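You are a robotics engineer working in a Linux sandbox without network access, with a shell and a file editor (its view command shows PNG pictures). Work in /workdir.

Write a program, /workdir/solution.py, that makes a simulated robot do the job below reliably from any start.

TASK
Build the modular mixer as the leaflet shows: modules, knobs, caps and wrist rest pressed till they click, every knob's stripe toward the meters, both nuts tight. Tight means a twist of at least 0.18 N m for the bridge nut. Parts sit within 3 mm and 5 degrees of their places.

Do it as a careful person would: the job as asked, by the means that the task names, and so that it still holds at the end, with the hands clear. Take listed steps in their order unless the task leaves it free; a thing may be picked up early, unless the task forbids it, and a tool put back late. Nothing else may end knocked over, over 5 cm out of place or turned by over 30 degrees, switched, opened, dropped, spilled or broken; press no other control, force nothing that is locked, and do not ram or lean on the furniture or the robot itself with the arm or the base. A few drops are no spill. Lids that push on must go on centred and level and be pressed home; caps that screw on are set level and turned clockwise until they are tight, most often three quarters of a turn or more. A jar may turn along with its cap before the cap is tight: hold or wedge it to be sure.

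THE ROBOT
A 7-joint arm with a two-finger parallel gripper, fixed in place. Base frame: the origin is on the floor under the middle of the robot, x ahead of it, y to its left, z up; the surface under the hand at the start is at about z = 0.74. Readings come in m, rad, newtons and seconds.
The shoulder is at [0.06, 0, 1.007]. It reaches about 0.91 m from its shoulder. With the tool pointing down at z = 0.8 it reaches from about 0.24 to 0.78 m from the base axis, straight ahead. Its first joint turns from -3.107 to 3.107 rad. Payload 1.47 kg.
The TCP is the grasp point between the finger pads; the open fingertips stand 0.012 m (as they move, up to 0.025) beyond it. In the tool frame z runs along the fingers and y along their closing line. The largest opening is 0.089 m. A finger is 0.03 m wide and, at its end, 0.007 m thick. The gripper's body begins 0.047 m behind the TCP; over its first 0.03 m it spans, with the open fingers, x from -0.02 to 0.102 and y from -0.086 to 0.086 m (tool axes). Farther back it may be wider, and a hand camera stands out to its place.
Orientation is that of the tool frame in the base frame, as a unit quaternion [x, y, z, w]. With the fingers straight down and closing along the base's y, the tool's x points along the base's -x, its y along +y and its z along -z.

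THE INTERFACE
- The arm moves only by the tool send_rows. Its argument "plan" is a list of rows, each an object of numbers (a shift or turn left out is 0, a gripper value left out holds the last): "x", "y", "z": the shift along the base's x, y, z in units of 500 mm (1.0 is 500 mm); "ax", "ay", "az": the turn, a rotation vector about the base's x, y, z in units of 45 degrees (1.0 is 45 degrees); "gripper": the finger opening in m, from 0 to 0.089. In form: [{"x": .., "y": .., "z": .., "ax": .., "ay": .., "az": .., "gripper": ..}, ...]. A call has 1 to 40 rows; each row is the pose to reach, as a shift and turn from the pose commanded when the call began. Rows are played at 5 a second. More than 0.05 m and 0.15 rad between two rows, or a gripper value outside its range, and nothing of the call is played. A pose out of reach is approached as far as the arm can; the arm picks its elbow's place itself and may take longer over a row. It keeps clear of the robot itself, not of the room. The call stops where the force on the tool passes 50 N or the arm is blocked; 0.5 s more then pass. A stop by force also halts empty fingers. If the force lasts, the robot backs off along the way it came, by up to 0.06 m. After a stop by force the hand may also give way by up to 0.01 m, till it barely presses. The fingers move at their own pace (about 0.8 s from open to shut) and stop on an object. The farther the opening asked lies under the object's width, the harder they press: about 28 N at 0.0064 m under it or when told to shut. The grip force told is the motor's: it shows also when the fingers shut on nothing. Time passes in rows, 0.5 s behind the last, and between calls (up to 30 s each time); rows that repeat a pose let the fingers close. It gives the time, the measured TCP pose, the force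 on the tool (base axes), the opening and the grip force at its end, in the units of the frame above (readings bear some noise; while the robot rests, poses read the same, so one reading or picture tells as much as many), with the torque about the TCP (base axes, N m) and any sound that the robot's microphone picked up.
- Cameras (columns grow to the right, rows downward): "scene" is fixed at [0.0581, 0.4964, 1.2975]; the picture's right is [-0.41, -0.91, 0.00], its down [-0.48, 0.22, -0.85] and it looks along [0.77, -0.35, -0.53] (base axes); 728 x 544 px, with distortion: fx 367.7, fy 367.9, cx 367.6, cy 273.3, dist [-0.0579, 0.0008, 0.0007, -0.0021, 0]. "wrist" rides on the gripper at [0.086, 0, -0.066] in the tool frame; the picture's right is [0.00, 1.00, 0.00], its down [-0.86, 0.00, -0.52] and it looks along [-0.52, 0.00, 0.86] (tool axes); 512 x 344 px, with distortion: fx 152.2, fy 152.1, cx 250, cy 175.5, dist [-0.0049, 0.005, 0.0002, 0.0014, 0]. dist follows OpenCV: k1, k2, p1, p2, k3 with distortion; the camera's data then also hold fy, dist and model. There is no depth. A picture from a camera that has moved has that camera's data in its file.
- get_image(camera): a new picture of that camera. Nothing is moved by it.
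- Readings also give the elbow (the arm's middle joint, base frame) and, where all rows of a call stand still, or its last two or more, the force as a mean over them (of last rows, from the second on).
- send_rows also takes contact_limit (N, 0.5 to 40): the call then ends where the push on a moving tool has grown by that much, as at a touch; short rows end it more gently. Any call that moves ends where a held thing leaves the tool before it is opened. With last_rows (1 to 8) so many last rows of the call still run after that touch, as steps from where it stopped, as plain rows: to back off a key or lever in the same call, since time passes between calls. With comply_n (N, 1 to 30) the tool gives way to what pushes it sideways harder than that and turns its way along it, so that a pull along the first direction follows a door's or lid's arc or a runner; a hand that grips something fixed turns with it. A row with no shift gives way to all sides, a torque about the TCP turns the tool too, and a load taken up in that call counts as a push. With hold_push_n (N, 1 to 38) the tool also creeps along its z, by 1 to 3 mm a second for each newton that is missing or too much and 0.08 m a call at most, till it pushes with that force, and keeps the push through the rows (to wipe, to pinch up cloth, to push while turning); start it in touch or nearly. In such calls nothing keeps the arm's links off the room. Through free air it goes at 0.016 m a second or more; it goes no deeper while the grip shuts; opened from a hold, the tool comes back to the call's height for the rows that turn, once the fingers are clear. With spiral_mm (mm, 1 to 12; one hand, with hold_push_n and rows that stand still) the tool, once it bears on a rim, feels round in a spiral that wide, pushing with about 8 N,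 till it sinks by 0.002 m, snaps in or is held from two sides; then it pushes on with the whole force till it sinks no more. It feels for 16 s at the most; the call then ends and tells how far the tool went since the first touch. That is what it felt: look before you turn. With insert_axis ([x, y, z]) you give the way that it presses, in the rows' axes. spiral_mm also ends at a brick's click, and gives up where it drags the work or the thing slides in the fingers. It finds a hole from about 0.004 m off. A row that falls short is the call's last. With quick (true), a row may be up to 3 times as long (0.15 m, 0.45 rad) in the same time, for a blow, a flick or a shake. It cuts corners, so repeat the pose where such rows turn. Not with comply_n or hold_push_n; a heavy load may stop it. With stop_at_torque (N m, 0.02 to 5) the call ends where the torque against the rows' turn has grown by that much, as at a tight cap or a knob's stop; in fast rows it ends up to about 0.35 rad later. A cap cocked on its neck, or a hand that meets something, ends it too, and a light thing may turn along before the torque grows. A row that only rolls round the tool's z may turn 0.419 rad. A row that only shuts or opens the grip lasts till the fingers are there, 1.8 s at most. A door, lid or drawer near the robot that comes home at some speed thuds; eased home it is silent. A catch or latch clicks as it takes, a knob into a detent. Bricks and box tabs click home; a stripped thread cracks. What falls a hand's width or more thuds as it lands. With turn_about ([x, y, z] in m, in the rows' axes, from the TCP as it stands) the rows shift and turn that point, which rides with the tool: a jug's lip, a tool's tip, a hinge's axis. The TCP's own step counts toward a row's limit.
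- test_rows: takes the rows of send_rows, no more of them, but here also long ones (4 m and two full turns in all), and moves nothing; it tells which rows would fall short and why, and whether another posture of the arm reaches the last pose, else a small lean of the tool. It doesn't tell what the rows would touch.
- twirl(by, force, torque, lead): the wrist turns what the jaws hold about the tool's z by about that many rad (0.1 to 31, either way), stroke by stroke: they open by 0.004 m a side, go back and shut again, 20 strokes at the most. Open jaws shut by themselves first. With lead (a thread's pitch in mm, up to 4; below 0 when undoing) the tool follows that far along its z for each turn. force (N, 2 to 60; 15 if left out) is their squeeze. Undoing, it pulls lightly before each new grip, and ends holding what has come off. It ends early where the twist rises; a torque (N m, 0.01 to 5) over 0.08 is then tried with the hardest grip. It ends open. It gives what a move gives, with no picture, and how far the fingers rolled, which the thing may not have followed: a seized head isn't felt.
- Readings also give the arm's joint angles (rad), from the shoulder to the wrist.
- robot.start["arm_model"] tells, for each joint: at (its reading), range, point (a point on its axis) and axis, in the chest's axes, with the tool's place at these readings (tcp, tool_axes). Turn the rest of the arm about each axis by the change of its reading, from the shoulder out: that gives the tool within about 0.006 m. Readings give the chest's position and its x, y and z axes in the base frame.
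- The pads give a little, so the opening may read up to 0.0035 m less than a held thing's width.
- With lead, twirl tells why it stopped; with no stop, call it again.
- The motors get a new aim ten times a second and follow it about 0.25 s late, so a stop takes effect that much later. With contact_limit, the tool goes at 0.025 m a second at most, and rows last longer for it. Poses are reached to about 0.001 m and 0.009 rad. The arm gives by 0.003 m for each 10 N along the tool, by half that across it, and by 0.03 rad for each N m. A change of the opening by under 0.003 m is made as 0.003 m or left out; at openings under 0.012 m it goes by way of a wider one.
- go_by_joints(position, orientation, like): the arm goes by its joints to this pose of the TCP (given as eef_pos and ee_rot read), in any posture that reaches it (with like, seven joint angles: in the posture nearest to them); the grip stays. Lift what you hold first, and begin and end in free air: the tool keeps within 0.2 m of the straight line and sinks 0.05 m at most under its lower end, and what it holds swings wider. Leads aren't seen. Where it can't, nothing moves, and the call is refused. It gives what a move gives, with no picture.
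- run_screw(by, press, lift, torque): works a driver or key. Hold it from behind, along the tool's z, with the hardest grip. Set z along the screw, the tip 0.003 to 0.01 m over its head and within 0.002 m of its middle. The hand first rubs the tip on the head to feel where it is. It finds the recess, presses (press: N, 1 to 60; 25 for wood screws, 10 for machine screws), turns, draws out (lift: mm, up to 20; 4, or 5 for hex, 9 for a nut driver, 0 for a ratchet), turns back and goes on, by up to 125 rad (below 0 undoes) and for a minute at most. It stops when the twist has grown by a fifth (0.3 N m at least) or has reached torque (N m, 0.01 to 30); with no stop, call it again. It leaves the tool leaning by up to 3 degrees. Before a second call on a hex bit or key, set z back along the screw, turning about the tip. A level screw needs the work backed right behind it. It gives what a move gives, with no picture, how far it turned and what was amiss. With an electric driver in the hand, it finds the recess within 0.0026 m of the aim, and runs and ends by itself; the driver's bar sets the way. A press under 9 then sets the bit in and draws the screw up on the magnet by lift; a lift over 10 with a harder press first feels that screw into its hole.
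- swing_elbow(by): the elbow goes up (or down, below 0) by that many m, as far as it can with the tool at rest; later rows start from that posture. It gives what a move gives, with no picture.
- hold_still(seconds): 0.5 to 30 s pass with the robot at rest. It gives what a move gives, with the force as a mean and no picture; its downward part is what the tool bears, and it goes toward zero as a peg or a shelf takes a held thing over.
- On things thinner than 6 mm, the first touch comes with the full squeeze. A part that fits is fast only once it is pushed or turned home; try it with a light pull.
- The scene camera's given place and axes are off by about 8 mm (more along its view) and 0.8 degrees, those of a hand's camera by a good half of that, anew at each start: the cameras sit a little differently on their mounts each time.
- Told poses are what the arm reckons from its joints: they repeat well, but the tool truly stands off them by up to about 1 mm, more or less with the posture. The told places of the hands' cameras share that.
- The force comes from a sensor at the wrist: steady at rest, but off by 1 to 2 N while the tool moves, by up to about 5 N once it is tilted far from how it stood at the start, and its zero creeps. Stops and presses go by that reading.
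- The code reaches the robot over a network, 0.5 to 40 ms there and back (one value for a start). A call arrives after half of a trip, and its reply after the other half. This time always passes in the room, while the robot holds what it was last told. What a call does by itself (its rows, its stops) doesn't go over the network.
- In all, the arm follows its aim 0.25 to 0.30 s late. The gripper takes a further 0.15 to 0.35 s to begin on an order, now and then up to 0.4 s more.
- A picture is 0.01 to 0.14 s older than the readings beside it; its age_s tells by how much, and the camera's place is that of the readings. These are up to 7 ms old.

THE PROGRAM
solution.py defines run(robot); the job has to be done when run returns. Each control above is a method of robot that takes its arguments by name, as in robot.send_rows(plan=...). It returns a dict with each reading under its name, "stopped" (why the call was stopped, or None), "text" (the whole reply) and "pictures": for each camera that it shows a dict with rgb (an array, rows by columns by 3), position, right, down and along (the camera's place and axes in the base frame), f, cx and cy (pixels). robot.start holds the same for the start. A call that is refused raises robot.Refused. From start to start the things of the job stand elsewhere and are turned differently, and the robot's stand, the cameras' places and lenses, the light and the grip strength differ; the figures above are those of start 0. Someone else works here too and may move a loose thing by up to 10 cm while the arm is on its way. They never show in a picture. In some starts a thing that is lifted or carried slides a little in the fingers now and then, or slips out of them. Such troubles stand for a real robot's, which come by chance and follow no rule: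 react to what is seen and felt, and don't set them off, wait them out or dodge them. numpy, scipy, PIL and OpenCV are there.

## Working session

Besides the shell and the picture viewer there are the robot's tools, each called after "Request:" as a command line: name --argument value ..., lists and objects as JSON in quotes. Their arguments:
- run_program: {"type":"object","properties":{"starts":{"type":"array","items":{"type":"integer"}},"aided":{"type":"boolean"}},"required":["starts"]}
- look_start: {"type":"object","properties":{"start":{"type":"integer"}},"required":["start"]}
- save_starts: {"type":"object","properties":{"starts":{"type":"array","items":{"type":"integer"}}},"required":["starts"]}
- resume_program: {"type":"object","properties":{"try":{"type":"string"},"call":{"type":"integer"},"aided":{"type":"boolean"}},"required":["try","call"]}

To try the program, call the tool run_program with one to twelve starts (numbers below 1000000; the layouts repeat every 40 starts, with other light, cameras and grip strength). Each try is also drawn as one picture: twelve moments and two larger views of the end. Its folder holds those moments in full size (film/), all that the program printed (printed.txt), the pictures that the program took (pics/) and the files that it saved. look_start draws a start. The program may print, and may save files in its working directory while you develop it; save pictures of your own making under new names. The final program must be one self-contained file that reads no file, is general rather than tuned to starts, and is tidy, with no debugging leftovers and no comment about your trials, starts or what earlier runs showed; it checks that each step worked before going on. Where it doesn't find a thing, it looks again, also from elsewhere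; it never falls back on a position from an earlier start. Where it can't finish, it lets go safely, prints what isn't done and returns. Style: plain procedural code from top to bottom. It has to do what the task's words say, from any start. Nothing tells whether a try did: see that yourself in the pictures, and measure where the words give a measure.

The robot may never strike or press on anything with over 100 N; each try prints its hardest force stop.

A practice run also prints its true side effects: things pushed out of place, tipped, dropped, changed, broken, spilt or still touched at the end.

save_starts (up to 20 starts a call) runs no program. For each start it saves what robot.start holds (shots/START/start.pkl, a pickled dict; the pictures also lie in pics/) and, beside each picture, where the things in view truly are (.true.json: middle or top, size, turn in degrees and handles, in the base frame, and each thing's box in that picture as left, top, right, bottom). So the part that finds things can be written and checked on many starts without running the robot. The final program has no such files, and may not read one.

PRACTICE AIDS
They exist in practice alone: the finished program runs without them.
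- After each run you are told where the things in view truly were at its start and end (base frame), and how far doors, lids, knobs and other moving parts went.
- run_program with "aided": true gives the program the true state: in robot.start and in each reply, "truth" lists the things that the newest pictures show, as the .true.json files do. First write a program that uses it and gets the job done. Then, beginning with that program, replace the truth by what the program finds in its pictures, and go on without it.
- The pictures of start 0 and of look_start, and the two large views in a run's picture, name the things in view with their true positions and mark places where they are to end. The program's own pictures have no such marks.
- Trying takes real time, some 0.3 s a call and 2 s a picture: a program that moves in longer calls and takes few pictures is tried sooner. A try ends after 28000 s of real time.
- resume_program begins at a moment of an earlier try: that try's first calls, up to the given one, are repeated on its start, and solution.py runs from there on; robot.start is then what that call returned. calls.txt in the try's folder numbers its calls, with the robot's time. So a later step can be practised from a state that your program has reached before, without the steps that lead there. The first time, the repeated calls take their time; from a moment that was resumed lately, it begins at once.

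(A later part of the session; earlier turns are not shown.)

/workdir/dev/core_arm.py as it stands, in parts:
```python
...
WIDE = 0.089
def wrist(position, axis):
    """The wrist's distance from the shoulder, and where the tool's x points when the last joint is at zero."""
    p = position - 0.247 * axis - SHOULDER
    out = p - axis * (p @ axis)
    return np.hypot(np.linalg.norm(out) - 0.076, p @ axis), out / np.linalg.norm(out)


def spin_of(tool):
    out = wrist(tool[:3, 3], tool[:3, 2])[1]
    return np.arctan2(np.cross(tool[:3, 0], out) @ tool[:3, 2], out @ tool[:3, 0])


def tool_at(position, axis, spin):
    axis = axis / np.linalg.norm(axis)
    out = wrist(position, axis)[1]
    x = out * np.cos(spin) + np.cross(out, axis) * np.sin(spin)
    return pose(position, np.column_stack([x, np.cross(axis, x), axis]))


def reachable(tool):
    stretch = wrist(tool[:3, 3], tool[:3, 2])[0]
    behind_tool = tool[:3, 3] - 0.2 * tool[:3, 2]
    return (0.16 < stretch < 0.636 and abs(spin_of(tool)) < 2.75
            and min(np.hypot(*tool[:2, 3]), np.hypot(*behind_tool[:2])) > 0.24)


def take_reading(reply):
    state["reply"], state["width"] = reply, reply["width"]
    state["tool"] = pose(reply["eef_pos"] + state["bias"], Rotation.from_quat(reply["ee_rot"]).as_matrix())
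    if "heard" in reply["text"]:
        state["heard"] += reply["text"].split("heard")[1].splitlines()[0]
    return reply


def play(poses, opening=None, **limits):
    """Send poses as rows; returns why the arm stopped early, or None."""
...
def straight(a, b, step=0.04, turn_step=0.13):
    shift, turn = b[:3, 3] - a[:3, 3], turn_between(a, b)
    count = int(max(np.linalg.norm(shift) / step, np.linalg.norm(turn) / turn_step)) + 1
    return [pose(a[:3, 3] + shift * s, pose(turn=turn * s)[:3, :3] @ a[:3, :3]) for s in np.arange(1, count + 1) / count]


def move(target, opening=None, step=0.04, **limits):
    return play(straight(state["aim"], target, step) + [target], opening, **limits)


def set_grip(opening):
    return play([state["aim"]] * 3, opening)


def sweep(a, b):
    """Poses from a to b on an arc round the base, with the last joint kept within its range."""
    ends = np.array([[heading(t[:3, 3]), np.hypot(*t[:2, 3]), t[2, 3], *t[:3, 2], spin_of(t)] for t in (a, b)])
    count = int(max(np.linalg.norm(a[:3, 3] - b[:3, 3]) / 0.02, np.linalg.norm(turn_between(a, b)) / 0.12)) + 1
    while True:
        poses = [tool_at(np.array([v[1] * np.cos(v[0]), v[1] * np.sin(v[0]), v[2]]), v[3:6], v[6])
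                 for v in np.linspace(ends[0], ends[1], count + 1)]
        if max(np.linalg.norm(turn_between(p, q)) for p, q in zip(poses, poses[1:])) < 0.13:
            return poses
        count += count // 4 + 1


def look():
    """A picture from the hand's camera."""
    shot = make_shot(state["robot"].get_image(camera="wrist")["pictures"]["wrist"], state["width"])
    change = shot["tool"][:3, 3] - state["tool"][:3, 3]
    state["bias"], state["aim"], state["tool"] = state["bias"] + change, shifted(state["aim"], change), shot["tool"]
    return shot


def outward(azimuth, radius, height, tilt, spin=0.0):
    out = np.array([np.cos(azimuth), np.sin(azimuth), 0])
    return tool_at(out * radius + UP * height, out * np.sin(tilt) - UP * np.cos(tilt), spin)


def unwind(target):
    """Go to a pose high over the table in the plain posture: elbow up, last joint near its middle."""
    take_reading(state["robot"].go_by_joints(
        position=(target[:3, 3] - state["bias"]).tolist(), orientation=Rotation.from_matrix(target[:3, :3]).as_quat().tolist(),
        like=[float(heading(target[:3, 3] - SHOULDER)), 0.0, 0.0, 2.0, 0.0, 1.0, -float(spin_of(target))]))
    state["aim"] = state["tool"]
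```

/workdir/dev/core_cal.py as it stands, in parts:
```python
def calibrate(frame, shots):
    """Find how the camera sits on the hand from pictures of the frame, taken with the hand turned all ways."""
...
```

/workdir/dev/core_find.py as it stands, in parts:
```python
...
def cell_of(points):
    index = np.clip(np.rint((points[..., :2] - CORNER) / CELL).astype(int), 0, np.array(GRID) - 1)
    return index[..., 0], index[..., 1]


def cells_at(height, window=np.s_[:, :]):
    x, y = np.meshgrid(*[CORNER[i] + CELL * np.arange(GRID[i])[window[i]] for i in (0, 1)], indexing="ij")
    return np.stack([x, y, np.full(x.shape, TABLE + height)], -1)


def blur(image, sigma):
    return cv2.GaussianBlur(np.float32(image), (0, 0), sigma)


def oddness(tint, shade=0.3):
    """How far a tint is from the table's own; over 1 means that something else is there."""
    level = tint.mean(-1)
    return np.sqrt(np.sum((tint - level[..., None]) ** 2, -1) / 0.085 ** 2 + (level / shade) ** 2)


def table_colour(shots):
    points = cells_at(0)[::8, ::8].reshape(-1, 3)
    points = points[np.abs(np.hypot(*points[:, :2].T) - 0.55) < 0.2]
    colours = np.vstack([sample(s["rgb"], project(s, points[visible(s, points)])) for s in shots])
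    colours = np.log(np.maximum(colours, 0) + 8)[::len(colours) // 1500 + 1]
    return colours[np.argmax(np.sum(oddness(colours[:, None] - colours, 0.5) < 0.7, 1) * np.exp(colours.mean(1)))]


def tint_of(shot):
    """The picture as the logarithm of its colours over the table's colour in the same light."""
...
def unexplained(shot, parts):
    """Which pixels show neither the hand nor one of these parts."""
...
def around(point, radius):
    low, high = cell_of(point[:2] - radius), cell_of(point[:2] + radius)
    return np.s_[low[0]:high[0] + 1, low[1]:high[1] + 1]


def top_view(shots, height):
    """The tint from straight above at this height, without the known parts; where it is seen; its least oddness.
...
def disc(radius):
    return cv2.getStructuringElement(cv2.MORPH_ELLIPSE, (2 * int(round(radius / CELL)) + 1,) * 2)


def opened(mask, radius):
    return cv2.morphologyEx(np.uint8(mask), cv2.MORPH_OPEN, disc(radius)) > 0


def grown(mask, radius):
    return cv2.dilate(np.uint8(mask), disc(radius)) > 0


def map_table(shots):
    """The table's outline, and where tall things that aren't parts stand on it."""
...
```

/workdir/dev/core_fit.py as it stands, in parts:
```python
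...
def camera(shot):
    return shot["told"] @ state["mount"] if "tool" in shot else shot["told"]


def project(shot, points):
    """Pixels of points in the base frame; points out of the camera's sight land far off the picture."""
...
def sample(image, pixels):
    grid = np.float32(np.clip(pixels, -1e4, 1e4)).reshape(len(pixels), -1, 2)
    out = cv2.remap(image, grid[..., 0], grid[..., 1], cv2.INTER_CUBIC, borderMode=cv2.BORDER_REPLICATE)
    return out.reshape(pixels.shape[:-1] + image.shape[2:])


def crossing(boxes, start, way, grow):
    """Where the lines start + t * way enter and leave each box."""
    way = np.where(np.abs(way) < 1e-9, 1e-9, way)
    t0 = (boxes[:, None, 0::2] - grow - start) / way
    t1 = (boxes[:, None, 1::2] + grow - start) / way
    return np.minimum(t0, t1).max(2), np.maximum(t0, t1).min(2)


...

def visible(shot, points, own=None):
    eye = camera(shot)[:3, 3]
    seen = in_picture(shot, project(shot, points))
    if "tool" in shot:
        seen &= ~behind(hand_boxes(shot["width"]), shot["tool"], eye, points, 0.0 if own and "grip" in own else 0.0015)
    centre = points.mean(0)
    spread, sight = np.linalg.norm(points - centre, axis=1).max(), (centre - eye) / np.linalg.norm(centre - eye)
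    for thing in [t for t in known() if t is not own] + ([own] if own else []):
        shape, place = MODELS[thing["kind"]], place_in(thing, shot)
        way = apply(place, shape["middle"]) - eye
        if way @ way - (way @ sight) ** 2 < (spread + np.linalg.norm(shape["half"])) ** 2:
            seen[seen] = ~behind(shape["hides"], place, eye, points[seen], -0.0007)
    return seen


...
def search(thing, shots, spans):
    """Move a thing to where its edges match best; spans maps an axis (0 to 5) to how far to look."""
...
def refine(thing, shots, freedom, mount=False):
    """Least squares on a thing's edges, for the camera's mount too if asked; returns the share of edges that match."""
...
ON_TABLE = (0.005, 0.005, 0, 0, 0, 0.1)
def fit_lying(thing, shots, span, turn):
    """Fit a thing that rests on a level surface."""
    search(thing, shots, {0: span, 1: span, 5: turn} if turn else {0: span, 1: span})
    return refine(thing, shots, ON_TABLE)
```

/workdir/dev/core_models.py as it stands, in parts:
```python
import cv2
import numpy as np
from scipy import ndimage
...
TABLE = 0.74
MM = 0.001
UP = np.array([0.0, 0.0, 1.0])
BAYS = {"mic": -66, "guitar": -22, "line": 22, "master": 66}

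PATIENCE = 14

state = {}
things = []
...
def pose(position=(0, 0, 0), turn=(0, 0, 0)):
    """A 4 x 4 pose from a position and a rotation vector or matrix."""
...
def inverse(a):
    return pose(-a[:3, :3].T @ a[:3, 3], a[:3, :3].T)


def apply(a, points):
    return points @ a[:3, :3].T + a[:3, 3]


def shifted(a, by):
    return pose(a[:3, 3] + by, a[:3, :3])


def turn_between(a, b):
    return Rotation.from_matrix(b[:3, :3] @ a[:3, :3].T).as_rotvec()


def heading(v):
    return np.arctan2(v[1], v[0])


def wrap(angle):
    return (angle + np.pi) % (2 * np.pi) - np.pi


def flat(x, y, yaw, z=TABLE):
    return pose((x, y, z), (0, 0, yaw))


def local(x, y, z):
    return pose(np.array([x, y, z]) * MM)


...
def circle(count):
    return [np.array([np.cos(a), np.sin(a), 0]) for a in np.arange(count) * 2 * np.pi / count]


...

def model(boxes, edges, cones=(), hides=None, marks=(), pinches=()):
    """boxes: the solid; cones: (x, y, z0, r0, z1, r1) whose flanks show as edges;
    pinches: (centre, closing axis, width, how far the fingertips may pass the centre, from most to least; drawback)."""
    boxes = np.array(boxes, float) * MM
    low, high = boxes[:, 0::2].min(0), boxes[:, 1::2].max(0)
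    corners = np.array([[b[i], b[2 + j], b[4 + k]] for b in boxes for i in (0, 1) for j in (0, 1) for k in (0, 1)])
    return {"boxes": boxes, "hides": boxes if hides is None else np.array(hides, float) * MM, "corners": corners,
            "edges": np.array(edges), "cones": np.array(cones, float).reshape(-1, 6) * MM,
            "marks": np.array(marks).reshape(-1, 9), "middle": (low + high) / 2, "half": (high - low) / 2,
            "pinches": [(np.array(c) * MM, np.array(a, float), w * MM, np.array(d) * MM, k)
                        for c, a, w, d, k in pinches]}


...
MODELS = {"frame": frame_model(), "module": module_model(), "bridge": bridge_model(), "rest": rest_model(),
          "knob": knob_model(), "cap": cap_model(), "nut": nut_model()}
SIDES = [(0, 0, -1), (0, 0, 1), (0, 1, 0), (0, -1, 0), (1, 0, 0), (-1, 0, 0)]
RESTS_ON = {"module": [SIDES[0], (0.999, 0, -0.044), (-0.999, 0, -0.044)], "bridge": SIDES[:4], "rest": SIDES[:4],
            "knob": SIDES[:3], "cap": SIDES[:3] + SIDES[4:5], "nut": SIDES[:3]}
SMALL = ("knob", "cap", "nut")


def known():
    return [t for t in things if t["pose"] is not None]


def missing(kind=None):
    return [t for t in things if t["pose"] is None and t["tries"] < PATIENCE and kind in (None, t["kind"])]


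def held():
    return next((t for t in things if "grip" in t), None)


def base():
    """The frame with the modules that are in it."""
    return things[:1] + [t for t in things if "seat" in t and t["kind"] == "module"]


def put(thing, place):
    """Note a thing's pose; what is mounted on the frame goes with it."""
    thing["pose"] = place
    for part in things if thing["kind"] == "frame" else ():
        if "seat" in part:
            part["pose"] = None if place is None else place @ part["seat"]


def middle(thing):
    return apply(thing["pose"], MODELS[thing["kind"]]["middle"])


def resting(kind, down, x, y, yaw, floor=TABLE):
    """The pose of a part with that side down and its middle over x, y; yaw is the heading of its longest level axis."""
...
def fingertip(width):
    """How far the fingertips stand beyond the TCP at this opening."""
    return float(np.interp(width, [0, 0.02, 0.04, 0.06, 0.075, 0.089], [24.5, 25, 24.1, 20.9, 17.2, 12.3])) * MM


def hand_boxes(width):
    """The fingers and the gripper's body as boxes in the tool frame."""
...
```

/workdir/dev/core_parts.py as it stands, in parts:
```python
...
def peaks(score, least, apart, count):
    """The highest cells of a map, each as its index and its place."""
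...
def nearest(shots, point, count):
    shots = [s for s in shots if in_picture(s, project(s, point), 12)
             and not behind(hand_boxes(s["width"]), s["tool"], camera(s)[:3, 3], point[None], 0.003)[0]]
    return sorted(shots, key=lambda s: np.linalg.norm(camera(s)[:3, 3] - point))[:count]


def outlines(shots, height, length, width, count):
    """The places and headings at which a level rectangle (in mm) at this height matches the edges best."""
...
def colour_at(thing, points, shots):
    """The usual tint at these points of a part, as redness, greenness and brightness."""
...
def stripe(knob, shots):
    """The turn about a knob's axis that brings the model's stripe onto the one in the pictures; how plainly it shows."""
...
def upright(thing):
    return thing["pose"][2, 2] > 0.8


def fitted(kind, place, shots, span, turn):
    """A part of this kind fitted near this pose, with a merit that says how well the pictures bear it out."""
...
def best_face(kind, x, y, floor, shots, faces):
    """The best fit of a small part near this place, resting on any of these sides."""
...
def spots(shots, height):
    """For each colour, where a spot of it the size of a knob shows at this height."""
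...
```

```bash
cd /workdir; cat >> dev/core_parts.py <<'E'


def heights(without=None):
    """How high things stand over each cell of the table, with a little to spare all round."""
    out = np.zeros(GRID, np.float32)
    for thing in known():
        if thing is not without and "grip" not in thing:
            shape, back = MODELS[thing["kind"]], inverse(thing["pose"])
            window = around(middle(thing), np.linalg.norm(shape["half"]) + 0.004)
            cells = cells_at(0.3, window)
            enter, leave = crossing(shape["boxes"], apply(back, cells.reshape(-1, 3)), -back[:3, 2], 0.0002)
            out[window] = np.maximum(out[window], np.where(enter < leave, 0.3 - enter, 0).max(0).reshape(cells.shape[:2]))
    return cv2.dilate(out, np.ones((3, 3)))


def rise(points, relief):
    """How far the points would have to rise to be above the relief."""
    return relief[cell_of(points)] + TABLE - points[:, 2]


def adopt(trials, least):
    """Take the best fits for the missing parts, where no other part is; returns whether any was taken."""
    taken = False
    for trial in sorted(trials, key=merit, reverse=True):
        wanted = [t for t in missing(trial["kind"]) if trial.get("colour") in (None, t["colour"])]
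        if wanted and trial["merit"] > least:
            if np.mean(rise(apply(trial["pose"], MODELS[trial["kind"]]["skin"]), heights()) > 0.004) < 0.2:
                wanted[0]["pose"], taken = trial["pose"], True
    return taken


def colour_fits(trial, shots):
    """Whether a long part has the colour of its kind: the wrist rest is brown, the bridge dark at its ends."""
    skin = MODELS[trial["kind"]]["skin"]
    colour = colour_at(trial, skin[np.abs(skin[:, 0]) > 0.07], nearest(shots, middle(trial), 3))
    if trial["kind"] == "module" or colour is None:
        return True
    return 0.42 < colour[0] < 1.1 and colour[1] < 0.1 if trial["kind"] == "rest" else colour[0] < 0.42 and colour[2] < -0.4


def find_long(shots):
    patterns = (("module", (37, 189, 43), slice(0, 1), 10), ("module", (41, 158, 36), slice(1, 3), 12),
                ("bridge", (31, 207, 35), slice(4), 4), ("rest", (15, 206, 29), slice(4), 4))
    for least in (0.55, 0.46, 0.46):
        trials = [max((fitted(kind, resting(kind, down, x, y, yaw + end), shots, 0.013, 0.04)
                       for down in RESTS_ON[kind][faces] for end in (0, np.pi)), key=merit)
                  for kind, outline_size, faces, count in patterns if missing(kind)
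                  for x, y, yaw in outlines(shots, *outline_size, count)]
        if not adopt([t for t in trials if t["merit"] > least and colour_fits(t, shots)], least) and least < 0.5:
            return


def find_small(shots, floor, all_faces):
    wanted = {t["colour"]: t["kind"] for t in missing() if t["kind"] in SMALL}
    found, trials = spots(shots, floor + 0.013) if wanted else {}, []
    deck = heights()
    for colour, kind in wanted.items():
        for place in found[colour]:
            if (deck[cell_of(place)] > 0.03) == (floor > 0):
                faces = RESTS_ON[kind] if all_faces else SIDES[:1]
                trials.append(dict(best_face(kind, *place, TABLE + floor, shots, faces), colour=colour))
    adopt(trials, 0.55 if all_faces else 0.48)


def find(shots):
    """Look for all missing parts in these pictures."""
    find_long(shots)
    for floor, all_faces in ((0, False), (0, True), (DECK, True)):
        find_small(shots, floor, all_faces)


def strange_places(shots):
    """Where the table shows something that no known part explains, the largest first."""
    tint, seen, least = top_view(shots, 0.005)
    odd = opened(seen & (least > 1.2) & ~grown(~state["top"], 0.01) & (state["tall"] == 0) & (heights() == 0), 0.006)
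    return [np.r_[place, TABLE] for _, place in peaks(blur(odd, 12), 0.03, 0.07, 6)]


def gone(thing, shot):
    """Whether the picture shows bare table where a loose part should be."""
    shape = MODELS[thing["kind"]]
    steps = np.linspace(-0.8, 0.8, 13)[:, None] * np.eye(3)[shape["half"].argmax()] * shape["half"]
    points = apply(thing["pose"], shape["middle"] + steps * (0.4 if thing["kind"] in SMALL else 1))
    points[:, 2] += 0.5 * np.min(shape["half"])
    eye = camera(shot)[:3, 3]
    seen = visible(shot, points, None, thing) & (eye[2] - points[:, 2] > 0.6 * np.linalg.norm(eye - points, axis=1))
    bare = oddness(sample(tint_of(shot), project(shot, points))) < 0.55
    return np.sum(bare & seen) > (11 if thing["kind"] in SMALL else 1)


def module_name(module, shots, names):
    """Which of these names the colour of an upright module's plate stands for."""
    plate = np.array([(x, y, 37) for x in (-15, 15) for y in (-88, -20, 10, 20, 45, 55, 75, 85)]) * MM
    colour = colour_at(module, plate, shots)
    return None if colour is None else min(names, key=lambda name: np.linalg.norm((colour - PLATES[name]) * (1, 2, 1)))
E
python3 - <<'E'
s=open('/workdir/dev/core_fit.py').read()
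s=s.replace("def visible(shot, points, own=None):\n",'def visible(shot, points, own=None, without=None):\n    """Which points the picture shows, as far as the hand and the known parts go."""\n').replace("if t is not own] +","if t is not own and t is not without] +")
open('/workdir/dev/core_fit.py','w').write(s)
s=open('/workdir/dev/core_models.py').read()
s=s.replace('PATIENCE = 14\n','''PLATES = {"mic": (0.1, 0.38, -0.37), "guitar": (1.35, 0.35, -0.15), "line": (0.17, -0.02, -0.2), "master": (0.22, -0.03, -0.87)}
DECK = 0.0447
PATIENCE = 14
''')
s=s.replace('''def model(boxes,''','''def skin(boxes, gap):
    """Points all over the faces of some boxes."""
    points = []
    for box in np.array(boxes).reshape(-1, 3, 2):
        grid = np.stack(np.meshgrid(*[np.linspace(a, b, int((b - a) / gap) + 2) for a, b in box], indexing="ij"), -1)
        points.append(grid[np.pad(np.zeros(np.array(grid.shape[:3]) - 2, bool), 1, constant_values=True)])
    return np.vstack(points)


def model(boxes,''').replace('''"edges": np.array(edges), "cones"''','''"skin": skin(boxes, 0.006), "edges": np.array(edges), "cones"''')
open('/workdir/dev/core_models.py','w').write(s)
s=open('/workdir/dev/core_arm.py').read()
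a=s.index('def sweep'); b=s.index('def look')
s=s[:a]+'''def settle(target):
    """Reach a pose closely, by aiming off by what is left over."""
    stopped = move(target, step=0.01)
    for _ in range(3):
        shift, turn = target[:3, 3] - state["tool"][:3, 3], turn_between(state["tool"], target)
        if stopped or np.linalg.norm(shift[:2]) < 0.0004 and np.linalg.norm(turn) < 0.003:
            break
        stopped = move(pose(state["aim"][:3, 3] + shift * (0.8, 0.8, 0), pose(turn=turn)[:3, :3] @ state["aim"][:3, :3]))
    return stopped


def polar(tool):
    """A tool pose as azimuth, radius, height, its axis seen from that azimuth, and the last joint's angle."""
    azimuth = heading(tool[:3, 3])
    return np.r_[azimuth, np.hypot(*tool[:2, 3]), tool[2, 3], tool[:3, 2] @ flat(0, 0, azimuth)[:3, :3], spin_of(tool)]


def from_polar(v):
    turn = flat(0, 0, v[0])[:3, :3]
    return tool_at(turn @ (v[1], 0, v[2]), turn @ v[3:6], v[6])


def sweep(a, b):
    """Poses from one polar pose to another, on an arc round the base."""
    count = 1
    while True:
        poses = [from_polar(v) for v in np.linspace(a, b, count + 1)]
        worst = max(max(np.linalg.norm(p[:3, 3] - q[:3, 3]) / 0.022, np.linalg.norm(turn_between(p, q)) / 0.13)
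                    for p, q in zip(poses, poses[1:]))
        if worst < 1 and abs(a[6] - b[6]) < 2 * count:
            return poses
        count = max(count + 1, int(count * min(worst, 4)))


'''+s[b:]
a=s.index('def outward'); b=s.index('def unwind')
s=s[:a]+'''def outward(azimuth, radius, height, tilt, spin=0.0):
    return from_polar(np.array([azimuth, radius, height, np.sin(tilt), 0, -np.cos(tilt), spin]))


'''+s[b:]
s=s.replace('''def reachable(tool):
    stretch''','''def reachable(tool, spare=0.0):
    stretch''').replace("0.16 < stretch < 0.636 and abs(spin_of(tool)) < 2.75","0.16 < stretch < 0.644 - spare and abs(spin_of(tool)) < 2.9 - 12 * spare").replace("> 0.24)","> 0.23 + spare)")
open('/workdir/dev/core_arm.py','w').write(s)
E
cat > dev/core_plan.py <<'E'


# ---------------------------------------------------------------- room to move

GAP = 0.006
HAND_SKINS = {}


def hand_skin(opening):
    """Points on the fingers, the gripper's body, its camera and the wrist, in the tool frame."""
    key = int(round(opening / MM))
    if key not in HAND_SKINS:
        body = [(-0.025, 0.106, -0.05, 0.05, -0.1, -0.044), (-0.044, 0.044, -0.06, 0.06, -0.16, -0.06),
                (-0.055, 0.055, -0.055, 0.055, -0.31, -0.16)]
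        HAND_SKINS[key] = np.vstack([skin(hand_boxes(key * MM)[1:], 0.005), skin(body, 0.011)])
    return HAND_SKINS[key]


def lift_for(tool, points, relief):
    """How far the hand, as these points, and the wrist's joint would have to rise to be above the relief."""
    joint = tool[:3, 3] - 0.247 * tool[:3, 2] - 0.076 * wrist(tool[:3, 3], tool[:3, 2])[1]
    return rise(np.vstack([apply(tool, points), joint + 0.055 * (np.array(circle(8) + [0 * UP]) - UP)]), relief).max()


def fits(tool, opening, relief):
    return reachable(tool, 0.009) and lift_for(tool, hand_skin(opening), relief) < -0.0015


def ground(spare=0.0, without=None):
    """The relief of the parts, widened by so much, and of the tall things."""
    return np.maximum(cv2.dilate(heights(without), disc(spare)), state["tall"])


def travel(target, opening=None):
    """Up, across and down onto the target. A held part is kept low, just clear of what it passes."""
    part, start = held(), state["aim"]
    points = hand_skin(state["width"] if opening is None else opening)
    if part:
        points = np.vstack([points, apply(part["grip"], MODELS[part["kind"]]["skin"])])
    relief, spare = (ground(0.01), 0.012) if part else (ground(0.016), 0.025)
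    ways = []
    for radius in (1.0, 0.62, 0.5, 0.4):
        stops = [polar(t) for t in (start, start, target, target)]
        stops[1][1], stops[2][1] = min(stops[1][1], radius), min(stops[2][1], radius)
        way = [start] + [p for a, b in zip(stops, stops[1:]) if np.any(a != b) for p in sweep(a, b)[1:]]
        level = np.array([p[2, 3] for p in way])
        needed = level + spare + np.array([lift_for(p, points, relief) for p in way])
        needed = ndimage.maximum_filter1d(needed if part else np.maximum(needed, level), 5, mode="nearest")
        needed[[0, -1]] = np.maximum(needed, level)[[0, -1]]
        apart = np.abs(np.subtract.outer(np.arange(len(way)), np.arange(len(way))))
        way = [shifted(p, UP * up) for p, up in zip(way, np.max(needed - 0.018 * apart, 1) - level)]
        ways.append((max(p[2, 3] for p in way) + 0.001 * len(way) + 0.1 * sum(not reachable(p) for p in way), way))
    way = min(ways, key=lambda w: w[0])[1]
    rows = straight(start, way[0], 0.02 if part else 0.04) + way + way[-1:] + straight(way[-1], target, 0.02 if part else 0.04)
    return play(rows + [target], opening)


def over(tool, opening, least):
    """The pose straight above this one from which the hand, opened so far, is clear of everything."""
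    return shifted(tool, UP * max(least, lift_for(tool, hand_skin(opening), ground(0.004)) + 0.012))


# ---------------------------------------------------------------- how to take a part and where to put it

STEEPEST = np.cos(np.radians(57))
LET_GO_TILTS = {"module": (0,), "bridge": (0, 36), "rest": (0, 42), "knob": (0, 15, 28), "cap": (0, 15, 28), "nut": (0, 15, 25)}


def underside(place):
    """The part's own axis that points down."""
    down = -place[2, :3]
    return np.sign(down) * (np.abs(down) == np.abs(down).max())


def grips(kind, place, relief, pitches):
    """Ways to pinch a part where it lies, the best first: each a cost, the part's pose in the hand and its width."""
    found, down, roomy = [], underside(place), cv2.dilate(relief, disc(0.004))
    for centre, axis, width, depths, drawback in MODELS[kind]["pinches"]:
        for pitch in np.radians(pitches) if abs(axis @ down) < 0.1 else ():
            z = down * np.cos(pitch) + np.cross(axis, down) * np.sin(pitch)
            for y in (axis, -axis):
                for depth in depths:
                    hand = pose(centre + z * (depth - fingertip(width)), np.column_stack([np.cross(y, z), y, z]))
                    tool = place @ hand
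                    if -tool[2, 2] > STEEPEST and fits(tool, width + 2 * GAP, relief):
                        cost = (drawback + 0.5 * pitch ** 2 + 70 * (depths[0] - depth) + 0.02 * spin_of(tool) ** 2
                                + 0.3 * (not fits(tool, width + 2 * GAP, roomy)))
                        found.append({"cost": cost, "grip": inverse(hand), "width": width, "drawback": drawback})
    return sorted(found, key=lambda g: g["cost"])


def free_seats(thing):
    """The free seats on the frame that this part belongs on, in each turn that it may have there."""
    taken = [t["seat"][:3, 3] for t in things if "seat" in t]
    turns = {"cap": 2, "rest": 2, "nut": 12}.get(thing["kind"], 1)
    return [seat @ pose(turn=UP * 2 * np.pi * i / turns) for kind, colour, seat in SEATS for i in range(turns)
            if kind == thing["kind"] and thing["colour"] in (None, colour) and not any(np.allclose(seat[:3, 3], t) for t in taken)]


def plan_mounting(thing, place, relief):
    """A grip with which an upright part goes from this pose straight onto a seat, or None."""
    if place[2, 2] < 0.8:
        return None
    plans, at_seat = [], ground(without=thing)
    for grip in [g for g in grips(thing["kind"], place, relief, (0,)) if g["drawback"] < 0.5][:40]:
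        for seat in free_seats(thing):
            tool = things[0]["pose"] @ seat @ inverse(grip["grip"])
            cost = grip["cost"] + 0.03 * spin_of(tool) ** 2 + 0.02 * abs(spin_of(tool) - spin_of(place @ inverse(grip["grip"])))
            if thing["kind"] == "knob":
                cost += 0.15 * (1 - grip["grip"][0, 1]) + 0.3 * abs(grip["grip"][1, 1])
            plans.append((cost, tool, dict(grip, seat=seat)))
    return next((plan for _, tool, plan in sorted(plans, key=lambda p: p[0]) if fits(tool, plan["width"] + 0.008, at_seat)), None)


def laid(kind, place, down):
    """The part turned the shortest way till this side of it is down, and lowered onto the table."""
    now = place[:3, :3] @ down / np.linalg.norm(down)
    axis = np.cross(now, -UP)
    turn = pose(turn=axis / max(np.linalg.norm(axis), 1e-9) * np.arccos(np.clip(-now[2], -1, 1)))
    place = pose(place[:3, 3], turn[:3, :3] @ place[:3, :3])
    return shifted(place, UP * (TABLE - apply(place, MODELS[kind]["corners"])[:, 2].min()))


def turn_overs(thing, place, relief):
    """Ways to turn a part a quarter turn toward upright: a grip, the side to let go on, the side that it ends on."""
    kind, down = thing["kind"], underside(place)
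    sides = np.array(SIDES[:1] if down[2] < 0.5 else SIDES[2:], float)
    ways = []
    for grip in grips(kind, place, relief, (0, 20, -20, 30, -30, 38, -38, 45, -45, 52, -52)):
        for side in sides:
            for tilt in np.radians(LET_GO_TILTS[kind]):
                lean = side * np.cos(tilt) + down * np.sin(tilt)
                tool = laid(kind, place, lean) @ inverse(grip["grip"])
                if -tool[2, 2] > STEEPEST and apply(tool, hand_skin(grip["width"] + 0.008))[:, 2].min() > TABLE + 0.0015:
                    ways.append(dict(grip, cost=grip["cost"] + tilt ** 2 + 1 + tool[2, 2], lean=lean, side=side))
    return sorted(ways, key=lambda w: w["cost"])


def landings(thing, way):
    """Poses on a free part of the table at which the hand can let go of the part, the nearest first."""
    kind, shape = thing["kind"], MODELS[thing["kind"]]
    relief = ground(0.004, thing)
    free = ndimage.distance_transform_edt(state["top"] & (relief == 0)) * CELL
    lying = laid(kind, thing["pose"], way["lean"])
    centre = apply(lying, shape["middle"])
    places = cells_at(0)[::12, ::12][free[::12, ::12] > 0.04]
    radii = np.hypot(*places[:, :2].T)
    costs = np.linalg.norm(places - centre, axis=1) + 2 * np.maximum(np.abs(radii - 0.5) - 0.12, 0)
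    yaws = np.radians(np.arange(-180, 180, 20))
    for index in np.argsort(costs[:, None] + 0.03 * np.abs(yaws), None)[:5000]:
        spot, yaw = places[index // len(yaws)], yaws[index % len(yaws)]
        place = flat(*spot[:2], yaw, 0) @ shifted(lying, -centre * (1, 1, 0))
        if free[cell_of(apply(place, shape["skin"][::3]))].min() > 0.024:
            tool = place @ inverse(way["grip"])
            if fits(tool, way["width"] + 2 * GAP, relief) and abs(spin_of(tool)) < 2.5:
                yield place


def plan_next(thing, quick=False):
    """What to do with a part: mount it, else turn it over, else move it to where one of these can be done."""
    kind, place, relief = thing["kind"], thing["pose"], ground()
    plan = plan_mounting(thing, place, relief)
    if plan or quick:
        return plan
    side = np.array(max(RESTS_ON[kind] + SIDES, key=lambda d: np.dot(d, -place[2, :3]) + 0.01 * (d in RESTS_ON[kind])), float)
    moves = [dict(g, lean=side, side=side) for g in grips(kind, place, relief, (0, 12, -12, 24, -24, 36, -36, 48, -48))]
    fallback = None
    for ways in ([] if upright(thing) else turn_overs(thing, place, relief), moves):
        for way in ways[:12]:
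            for landing in islice(landings(thing, way), 0, 24, 4):
                thing["pose"] = laid(kind, landing, way["side"])
                ahead = ground()
                good = plan_mounting(thing, thing["pose"], ahead) if upright(thing) else turn_overs(thing, thing["pose"], ahead)
                thing["pose"] = place
                fallback = fallback or dict(way, landing=landing)
                if good:
                    return dict(way, landing=landing)
        if fallback:
            return fallback
    return None
E
cat > dev/core_job.py <<'E'


# ---------------------------------------------------------------- looking

def view(point, distance, spin=None):
    """A picture of a point from about this far in front of the fingers, with the hand as upright as its reach allows."""
    spin = np.clip(spin_of(state["aim"]), -1.5, 1.5) if spin is None else spin
    part, relief, choices = held(), ground(0.01), []
    points = hand_skin(state["width"] if part else WIDE)
    if part:
        points = np.vstack([points, apply(part["grip"], MODELS[part["kind"]]["skin"])])
    for tilt in (0, 0.2, 0.4, 0.6, 0.8):
        for turn in (0, 0.6, -0.6, 1.3, -1.3):
            for side in (0.045, 0.0, 0.09):
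                tool = outward(heading(point), np.hypot(*point[:2]), point[2], tilt, np.clip(spin + turn, -2.4, 2.4))
                tool = tool @ pose((-side, 0, -distance))
                up = max(0, lift_for(tool, points, relief) + 0.02)
                tool = shifted(tool, UP * up)
                choices.append((tilt + 0.3 * abs(turn) + 4 * abs(side - 0.045) + 12 * up + 9 * (not reachable(tool, 0.012)), tool))
    travel(min(choices, key=lambda c: c[0])[1], None if part else WIDE)
    return look()


def survey():
    """Pictures of the whole table from high up, in a fan that goes each way till the table ends."""
    first, shots = state["azimuth"], []
    for way in (1, -1):
        for i in range(way < 0, 7):
            azimuth = first + 0.42 * way * i
            if shots:
                ray = np.array([outward(azimuth, r, TABLE, 0)[:3, 3] for r in np.arange(0.35, 0.75, 0.01)])
                bare = [visible(s, ray) & (oddness(sample(tint_of(s), project(s, ray))) < 1) for s in shots]
                if i > 1 and np.sum(np.any(bare, 0)) < 3:
                    break
            for radius, tilt in ((0.38, 0.35), (0.56, 0.6))[::1 - 2 * (i % 2)]:
                target = outward(azimuth, radius, 0.96, tilt)
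                travel(target, None if held() else WIDE)
                shots.append(look())
            if "table" not in state:
                state["table"] = table_colour(shots)
    return shots


def first_look():
    """Survey the table, find the frame and with it the camera's true place on the hand, then find the parts."""
    frame, shots = things[0], survey()
    state["table"] = table_colour(shots)
    for shot in shots:
        shot.pop("tint", None)
    map_table(shots)
    guesses, close, fits_found = outlines(shots, 45, 233, 244, 9), [], []
    state["tall"] *= np.linalg.norm(cells_at(0)[..., :2] - guesses[0][:2], axis=2) > 0.22
    state["tall"] = np.minimum(state["tall"], np.where(np.linalg.norm(cells_at(0)[..., :2], axis=2) < 0.72, 0.06, 1))
    for x, y, yaw in guesses:
        if not close or np.hypot(x - centre[0], y - centre[1]) > 0.08:
            centre = np.array([x, y, TABLE + 0.045])
            close = [view(centre, 0.115, spin) for spin in (-2.2, -0.75, 0.75, 2.2)]
        for quarter in range(4):
            frame["pose"], state["mount"] = flat(x, y, yaw + quarter * np.pi / 2), np.eye(4)
            fits_found.append((calibrate(frame, close), frame["pose"], state["mount"]))
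        match, frame["pose"], state["mount"] = max(fits_found, key=lambda f: f[0])
        if match > 0.68 and len(fits_found) > 4:
            break
    if match < 0.5:
        raise RuntimeError("the frame isn't found")
    shots += close
    refine(frame, shots, ON_TABLE, mount=True)
    state["tall"] *= 0
    find_long(shots)
    map_table(shots)
    hunt(shots)


def find_frame(shots):
    frame, trials = things[0], []
    for x, y, yaw in outlines(shots, 45, 233, 244, 6):
        for quarter in range(4):
            put(frame, flat(x, y, yaw + quarter * np.pi / 2))
            trials.append((fit_lying(frame, nearest(shots, middle(frame), 3) or shots, 0.016, 0.04), frame["pose"]))
    match, place = max(trials, key=lambda t: t[0], default=(0, None))
    put(frame, place if match > 0.5 else None)


def hunt(shots):
    """Find what is missing in these pictures, and in closer ones of whatever they leave unexplained."""
    looked = []
    for _ in range(4):
        if things[0]["pose"] is None:
            find_frame(shots)
        if things[0]["pose"] is not None:
            find(shots)
        places = [p for p in strange_places(shots) if all(np.linalg.norm(p - q) > 0.05 for q in looked)] if missing() else []
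        if not places:
            return
        looked.append(places[0])
        shots = shots + [view(places[0], 0.12, spin) for spin in (-1.0, 1.0)]


def lose(thing):
    state["last seen"] = middle(thing)
    put(thing, None)


def recover():
    """Find the missing parts again: first round the place where one was last seen, then on the whole table."""
    point = state.pop("last seen", None)
    if missing() and point is not None:
        state["unsure"] = True
        hunt([view(np.r_[point[:2], TABLE + 0.03], 0.13, spin) for spin in (-1.9, 0, 1.9)])
    if missing():
        shots = survey()
        for shot in shots:
            notice(shot)
        hunt(shots)
        for thing in missing():
            thing["tries"] += 4


def notice(shot):
    """Forget the places of loose parts that this picture shows to be gone."""
    for thing in known()[1:]:
        if "seat" not in thing and "grip" not in thing and thing["pose"][2, 3] < TABLE + 0.04 and gone(thing, shot):
            lose(thing)


def confirm(thing, shots, allowed):
    """Fit a loose part anew in close pictures; if it isn't within so much of where it was, it counts as lost."""
    before = middle(thing)
    kind, place = thing["kind"], thing["pose"]
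    put(thing, None)
    trial = fitted(kind, place, shots, 0.006, 0.1 if kind in SMALL else 0.04)
    put(thing, trial["pose"])
    if trial["merit"] < 0.45 or np.linalg.norm(middle(thing) - before) > allowed:
        lose(thing)
    for shot in shots:
        notice(shot)
    return thing["pose"] is not None


def inspect(thing):
    """Take a close look at a loose part: where it is, which side is down and, for a module, which one it is."""
    kind = thing["kind"]
    shots = [view(middle(thing), 0.07 if kind in SMALL else 0.1)]
    if not confirm(thing, shots, 0.008):
        return False
    if kind in SMALL:
        (x, y, _), floor = middle(thing), apply(thing["pose"], MODELS[kind]["corners"])[:, 2].min()
        put(thing, None)
        trial = best_face(kind, x, y, floor, shots, RESTS_ON[kind])
        if not upright(trial):
            spin = spin_of(state["aim"])
            shots.append(view(middle(trial), 0.07, spin - 2.6 * np.sign(spin + 1e-6)))
            trial = best_face(kind, x, y, floor, shots, RESTS_ON[kind])
        put(thing, trial["pose"])
    if kind == "module":
        names = [name for name in BAYS if all(t["colour"] != name for t in things if "seat" in t)]
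        thing["colour"] = module_name(thing, shots, names) if upright(thing) else None
    return True


def see_grip(thing, shot):
    """Measure how a part sits in the fingers."""
    small = thing["kind"] in SMALL
    search(thing, [shot], {0: 0.004 if small else 0.012, 1: 0.0025, 4: 0.1 if small else 0.06})
    match = refine(thing, [shot], (0.003, 0.002, 0.0007, 0.02, 0.05, 0.02))
    if thing["kind"] == "knob":
        angle, plain = stripe(thing, [shot])
        if plain > 0.15:
            thing["grip"] = thing["grip"] @ pose(turn=UP * angle)
    return match


# ---------------------------------------------------------------- handling

def still_held(thing):
    """Whether the part is still between the fingers; if it isn't, the hand opens and the part counts as lost."""
    thing["pose"] = state["tool"] @ thing["grip"]
    if state["reply"]["finger_force"] > 10 and abs(state["width"] - thing["width"]) < 0.005:
        return True
    del thing["grip"]
    lose(thing)
    set_grip(thing["width"] + 2 * GAP)
    move(shifted(state["aim"], UP * 0.05))
    return False


def pick(thing, plan):
    """Look once more from just above, then go down and pinch the part. Returns whether it is held."""
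    opening = plan["width"] + 2 * GAP
    wide = min(opening + 0.035, WIDE)
    if travel(over(thing["pose"] @ inverse(plan["grip"]), wide, 0.035), wide) or not confirm(thing, [look()], 0.004):
        return False
    tool = thing["pose"] @ inverse(plan["grip"])
    if missing() or lift_for(tool, hand_skin(opening - 0.002), ground()) > 0.0005 and not fits(tool, opening, ground(without=thing)):
        return False
    start = over(tool, opening, 0.015)
    move(shifted(tool, UP * max(state["aim"][2, 3] - tool[2, 3], 0.015)), opening)
    stopped = settle(start) or move(shifted(state["aim"], tool[:3, 3] - start[:3, 3]), step=0.005, contact_limit=6)
    if stopped and state["tool"][2, 3] - tool[2, 3] > 0.003:
        move(start)
        return False
    set_grip(0.0)
    reached = inverse(state["tool"]) @ thing["pose"]
    thing["grip"], thing["width"] = shifted(plan["grip"], (reached - plan["grip"])[:3, 3] * (1, 0, 1)), plan["width"]
    return still_held(thing)


def let_go(thing):
    """Open the fingers a little and draw back along them."""
    thing["pose"] = state["tool"] @ thing.pop("grip")
    set_grip(state["width"] + 0.009)
    back = state["aim"] if abs(state["aim"][2, 1]) < 0.3 else state["aim"] @ pose((0, 0, -0.025))
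    play(straight(state["aim"], back, 0.006) + straight(back, shifted(back, UP * 0.04), 0.015))


def put_down(thing, plan):
    """Carry the held part to its landing on the table and let go of it there."""
    travel(shifted(plan["landing"], UP * 0.014) @ inverse(thing["grip"]))
    if not still_held(thing):
        return
    see_grip(thing, look())
    tool = plan["landing"] @ inverse(thing["grip"])
    tool = shifted(tool, UP * max(0, TABLE + 0.003 - apply(tool, hand_skin(state["width"] + 0.009))[:, 2].min()))
    move(shifted(tool, UP * 0.012))
    move(shifted(tool, -UP * 0.002), step=0.002, contact_limit=3)
    if still_held(thing):
        let_go(thing)
        put(thing, laid(thing["kind"], thing["pose"], plan["side"]))


def put_aside(thing):
    """Put the held part down upright on the nearest free place."""
    way = {"grip": thing["grip"], "width": thing["width"], "lean": -UP, "side": -UP}
    landing = next(landings(thing, way), None)
    if landing is None:
        raise RuntimeError("there is no room to put the %s down" % thing["kind"])
    put_down(thing, dict(way, landing=landing))


def above_seat(thing, seat):
    return (state["tool"] @ thing["grip"] - things[0]["pose"] @ seat)[2, 3]


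def line_up(thing, seat):
    """Bring the held part just above its seat, measuring both in one picture. Returns whether it is there."""
    frame, clear = things[0], FITTING[thing["kind"]][0]
    for _ in range(4):
        hover = shifted(frame["pose"] @ seat, UP * (clear + 0.006)) @ inverse(thing["grip"])
        if np.linalg.norm(hover[:3, 3] - state["aim"][:3, 3]) > 0.02:
            travel(hover)
        else:
            move(hover, step=0.01)
        if not still_held(thing):
            return False
        shot, before = look(), middle(frame)
        if fit_lying(frame, [shot], 0.003, 0.01) < 0.4 or np.linalg.norm(middle(frame) - before) > 0.004:
            lose(frame)
            find_frame([shot])
            if frame["pose"] is None:
                recover()
            if frame["pose"] is None:
                raise RuntimeError("the frame isn't found")
            continue
        match = see_grip(thing, shot)
        tool = frame["pose"] @ seat @ inverse(thing["grip"])
        if match < 0.3 or not reachable(tool) or lift_for(tool, hand_skin(state["width"] + 0.004), ground()) > 0.002:
            return False
        if np.linalg.norm(turn_between(tool, hover)) < 0.1 and np.linalg.norm((tool - hover)[:2, 3]) < 0.004:
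            return not settle(shifted(tool, UP * clear)) and still_held(thing)
    return False


def press(thing, seat):
    """Lower the held part onto its seat and press it home. Returns whether it got there."""
    clear, free, forces = FITTING[thing["kind"]]
    state["heard"] = ""
    move(shifted(state["aim"], -UP * (clear + 0.002)), step=0.002, contact_limit=3)
    if above_seat(thing, seat) > free and still_held(thing):
        play([state["aim"]] * 6, hold_push_n=8, insert_axis=[0, 0, -1])
    if above_seat(thing, seat) > free and "grip" in thing and still_held(thing):
        play([state["aim"]] * 6, hold_push_n=forces[0] if forces else 8, spiral_mm=3, insert_axis=[0, 0, -1])
    for force in forces:
        if "grip" in thing and still_held(thing) and "snap" not in state["heard"] and above_seat(thing, seat) < free:
            play([state["aim"]] * 6, hold_push_n=force, insert_axis=[0, 0, -1])
    if "grip" not in thing or not still_held(thing):
        return False
    return "snap" in state["heard"] if forces else above_seat(thing, seat) < free


def turn_knob(knob, tool):
    """Turn a mounted knob till its stripe points to the meters; the tool pose is the one that it was let go at."""
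    for _ in range(4):
        move(shifted(tool, UP * 0.04), 0.06)
        shot = look()
        fit_lying(things[0], [shot], 0.001, 0)
        trial = fitted("knob", knob["pose"], [shot], 0.001, 0)
        error = wrap(heading(trial["pose"][:, 0]) - heading(knob["pose"][:, 0]))
        if abs(error) < np.radians(2.8):
            return
        move(shifted(tool, UP * 0.025), 0.028)
        settle(shifted(tool, UP * 0.02))
        move(shifted(state["aim"], -UP * 0.019), step=0.005, contact_limit=6)
        set_grip(0.0)
        move(pose(state["aim"][:3, 3], pose(turn=-UP * error)[:3, :3] @ state["aim"][:3, :3]))
        set_grip(0.028)
        move(shifted(state["aim"], UP * 0.025))


def tighten(nut):
    """Screw the nut down that the fingers hold on its stud. Returns whether it came tight."""
    del nut["grip"]
    for _ in range(8):
        reply = take_reading(state["robot"].twirl(by=20, force=15, torque=0.28, lead=1.0))
        state["aim"] = state["tool"]
        if reply["stopped"] or "tight" in reply["text"]:
            return True
    return False


def mount(thing, seat):
    """Put the held part on its seat, or else put it aside."""
    for _ in range(3):
        if not line_up(thing, seat):
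            break
        if press(thing, seat):
            tool = state["tool"]
            if thing["kind"] == "nut":
                tighten(thing)
                move(shifted(state["aim"], UP * 0.04))
            else:
                let_go(thing)
            thing["seat"], thing["pose"] = seat, things[0]["pose"] @ seat
            if thing["kind"] == "knob":
                turn_knob(thing, tool)
            return
        if "grip" not in thing:
            return
        move(shifted(state["tool"], UP * (FITTING[thing["kind"]][0] + 0.01 - above_seat(thing, seat))), step=0.004)
    if "grip" in thing and still_held(thing):
        put_aside(thing)


def advance(thing):
    """Take one part one step on: mount it, turn it over, or move it to where the hand gets at it better."""
    thing["tries"] += 1
    if not inspect(thing) or missing():
        return
    plan = plan_next(thing)
    if plan and pick(thing, plan):
        if "seat" in plan:
            mount(thing, plan["seat"])
        else:
            put_down(thing, plan)


def build():
    first_look()
    for kind in ("module", "knob", "cap", "bridge", "rest", "nut"):
        while True:
            recover()
            left = [t for t in things if t["kind"] == kind and "seat" not in t and t["tries"] < PATIENCE]
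            if not left:
                break
            if things[0]["pose"] is None:
                raise RuntimeError("the frame isn't found")
            left = [t for t in left if t["pose"] is not None]
            if left:
                advance(min(left, key=lambda t: 0.3 * t["tries"] + (not plan_next(t, quick=True)) + 0.5 * (not upright(t))
                            + np.linalg.norm(middle(t) - middle(things[0]))))


def run(robot):
    state.clear()
    state.update(robot=robot, bias=np.zeros(3), heard="", mount=np.eye(4), tall=np.zeros(GRID, np.float32))
    things[:] = [{"kind": kind, "colour": None if kind in ("frame", "module") else colour, "pose": None, "tries": 0}
                 for kind, colour, _ in [("frame", None, None)] + SEATS]
    take_reading(robot.start)
    state["aim"], state["azimuth"] = state["tool"], heading(state["tool"][:3, 3])
    try:
        unwind(outward(state["azimuth"], 0.45, 1.0, 0.3))
        build()
    except (RuntimeError, robot.Refused) as reason:
        print("Stopped:", reason)
    finish()


def finish():
    travel(outward(heading(state["aim"][:3, 3]), 0.45, 1.0, 0.3), WIDE)
    left = [" ".join(filter(None, (t["colour"], t["kind"]))) for t in things[1:] if "seat" not in t]
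    print("Not mounted: " + ", ".join(left) if left else "The mixer is built.")
E
python3 - <<'E'
s=open('/workdir/dev/core_models.py').read()
s=s.replace("import cv2\n","from itertools import islice\n\nimport cv2\n")
s=s.replace('''SMALL = ("knob", "cap", "nut")
''','''SMALL = ("knob", "cap", "nut")
SEATS = ([("module", name, local(x, -3, 7.7)) for name, x in BAYS.items()]
         + [("knob", colour, local(x, y, 46.2)) for colour, y in (("red", 59), ("blue", 25)) for x in BAYS.values()]
         + [("cap", "white", local(x, -61, 45)) for x in BAYS.values()]
         + [("bridge", None, local(0, 103.2, 45)), ("rest", None, local(0, -107, 45))]
         + [("nut", "gold", local(x, 106.7, 75)) for x in (-87.5, 87.5)])

# For each kind: the height over its seat at which it is clear of it, the height under which it has found its way in,
# and the pushes to try till it clicks.
FITTING = {"module": (0.04, 0.026, (16, 25, 33)), "knob": (0.015, 0.005, (14, 20, 26)), "cap": (0.014, 0.005, (12, 18, 24)),
           "bridge": (0.044, 0.003, ()), "rest": (0.012, 0.006, (16, 24, 32)), "nut": (0.014, 0.0085, ())}
''')
open('/workdir/dev/core_models.py','w').write(s)
E
```

```text
(no output)
```

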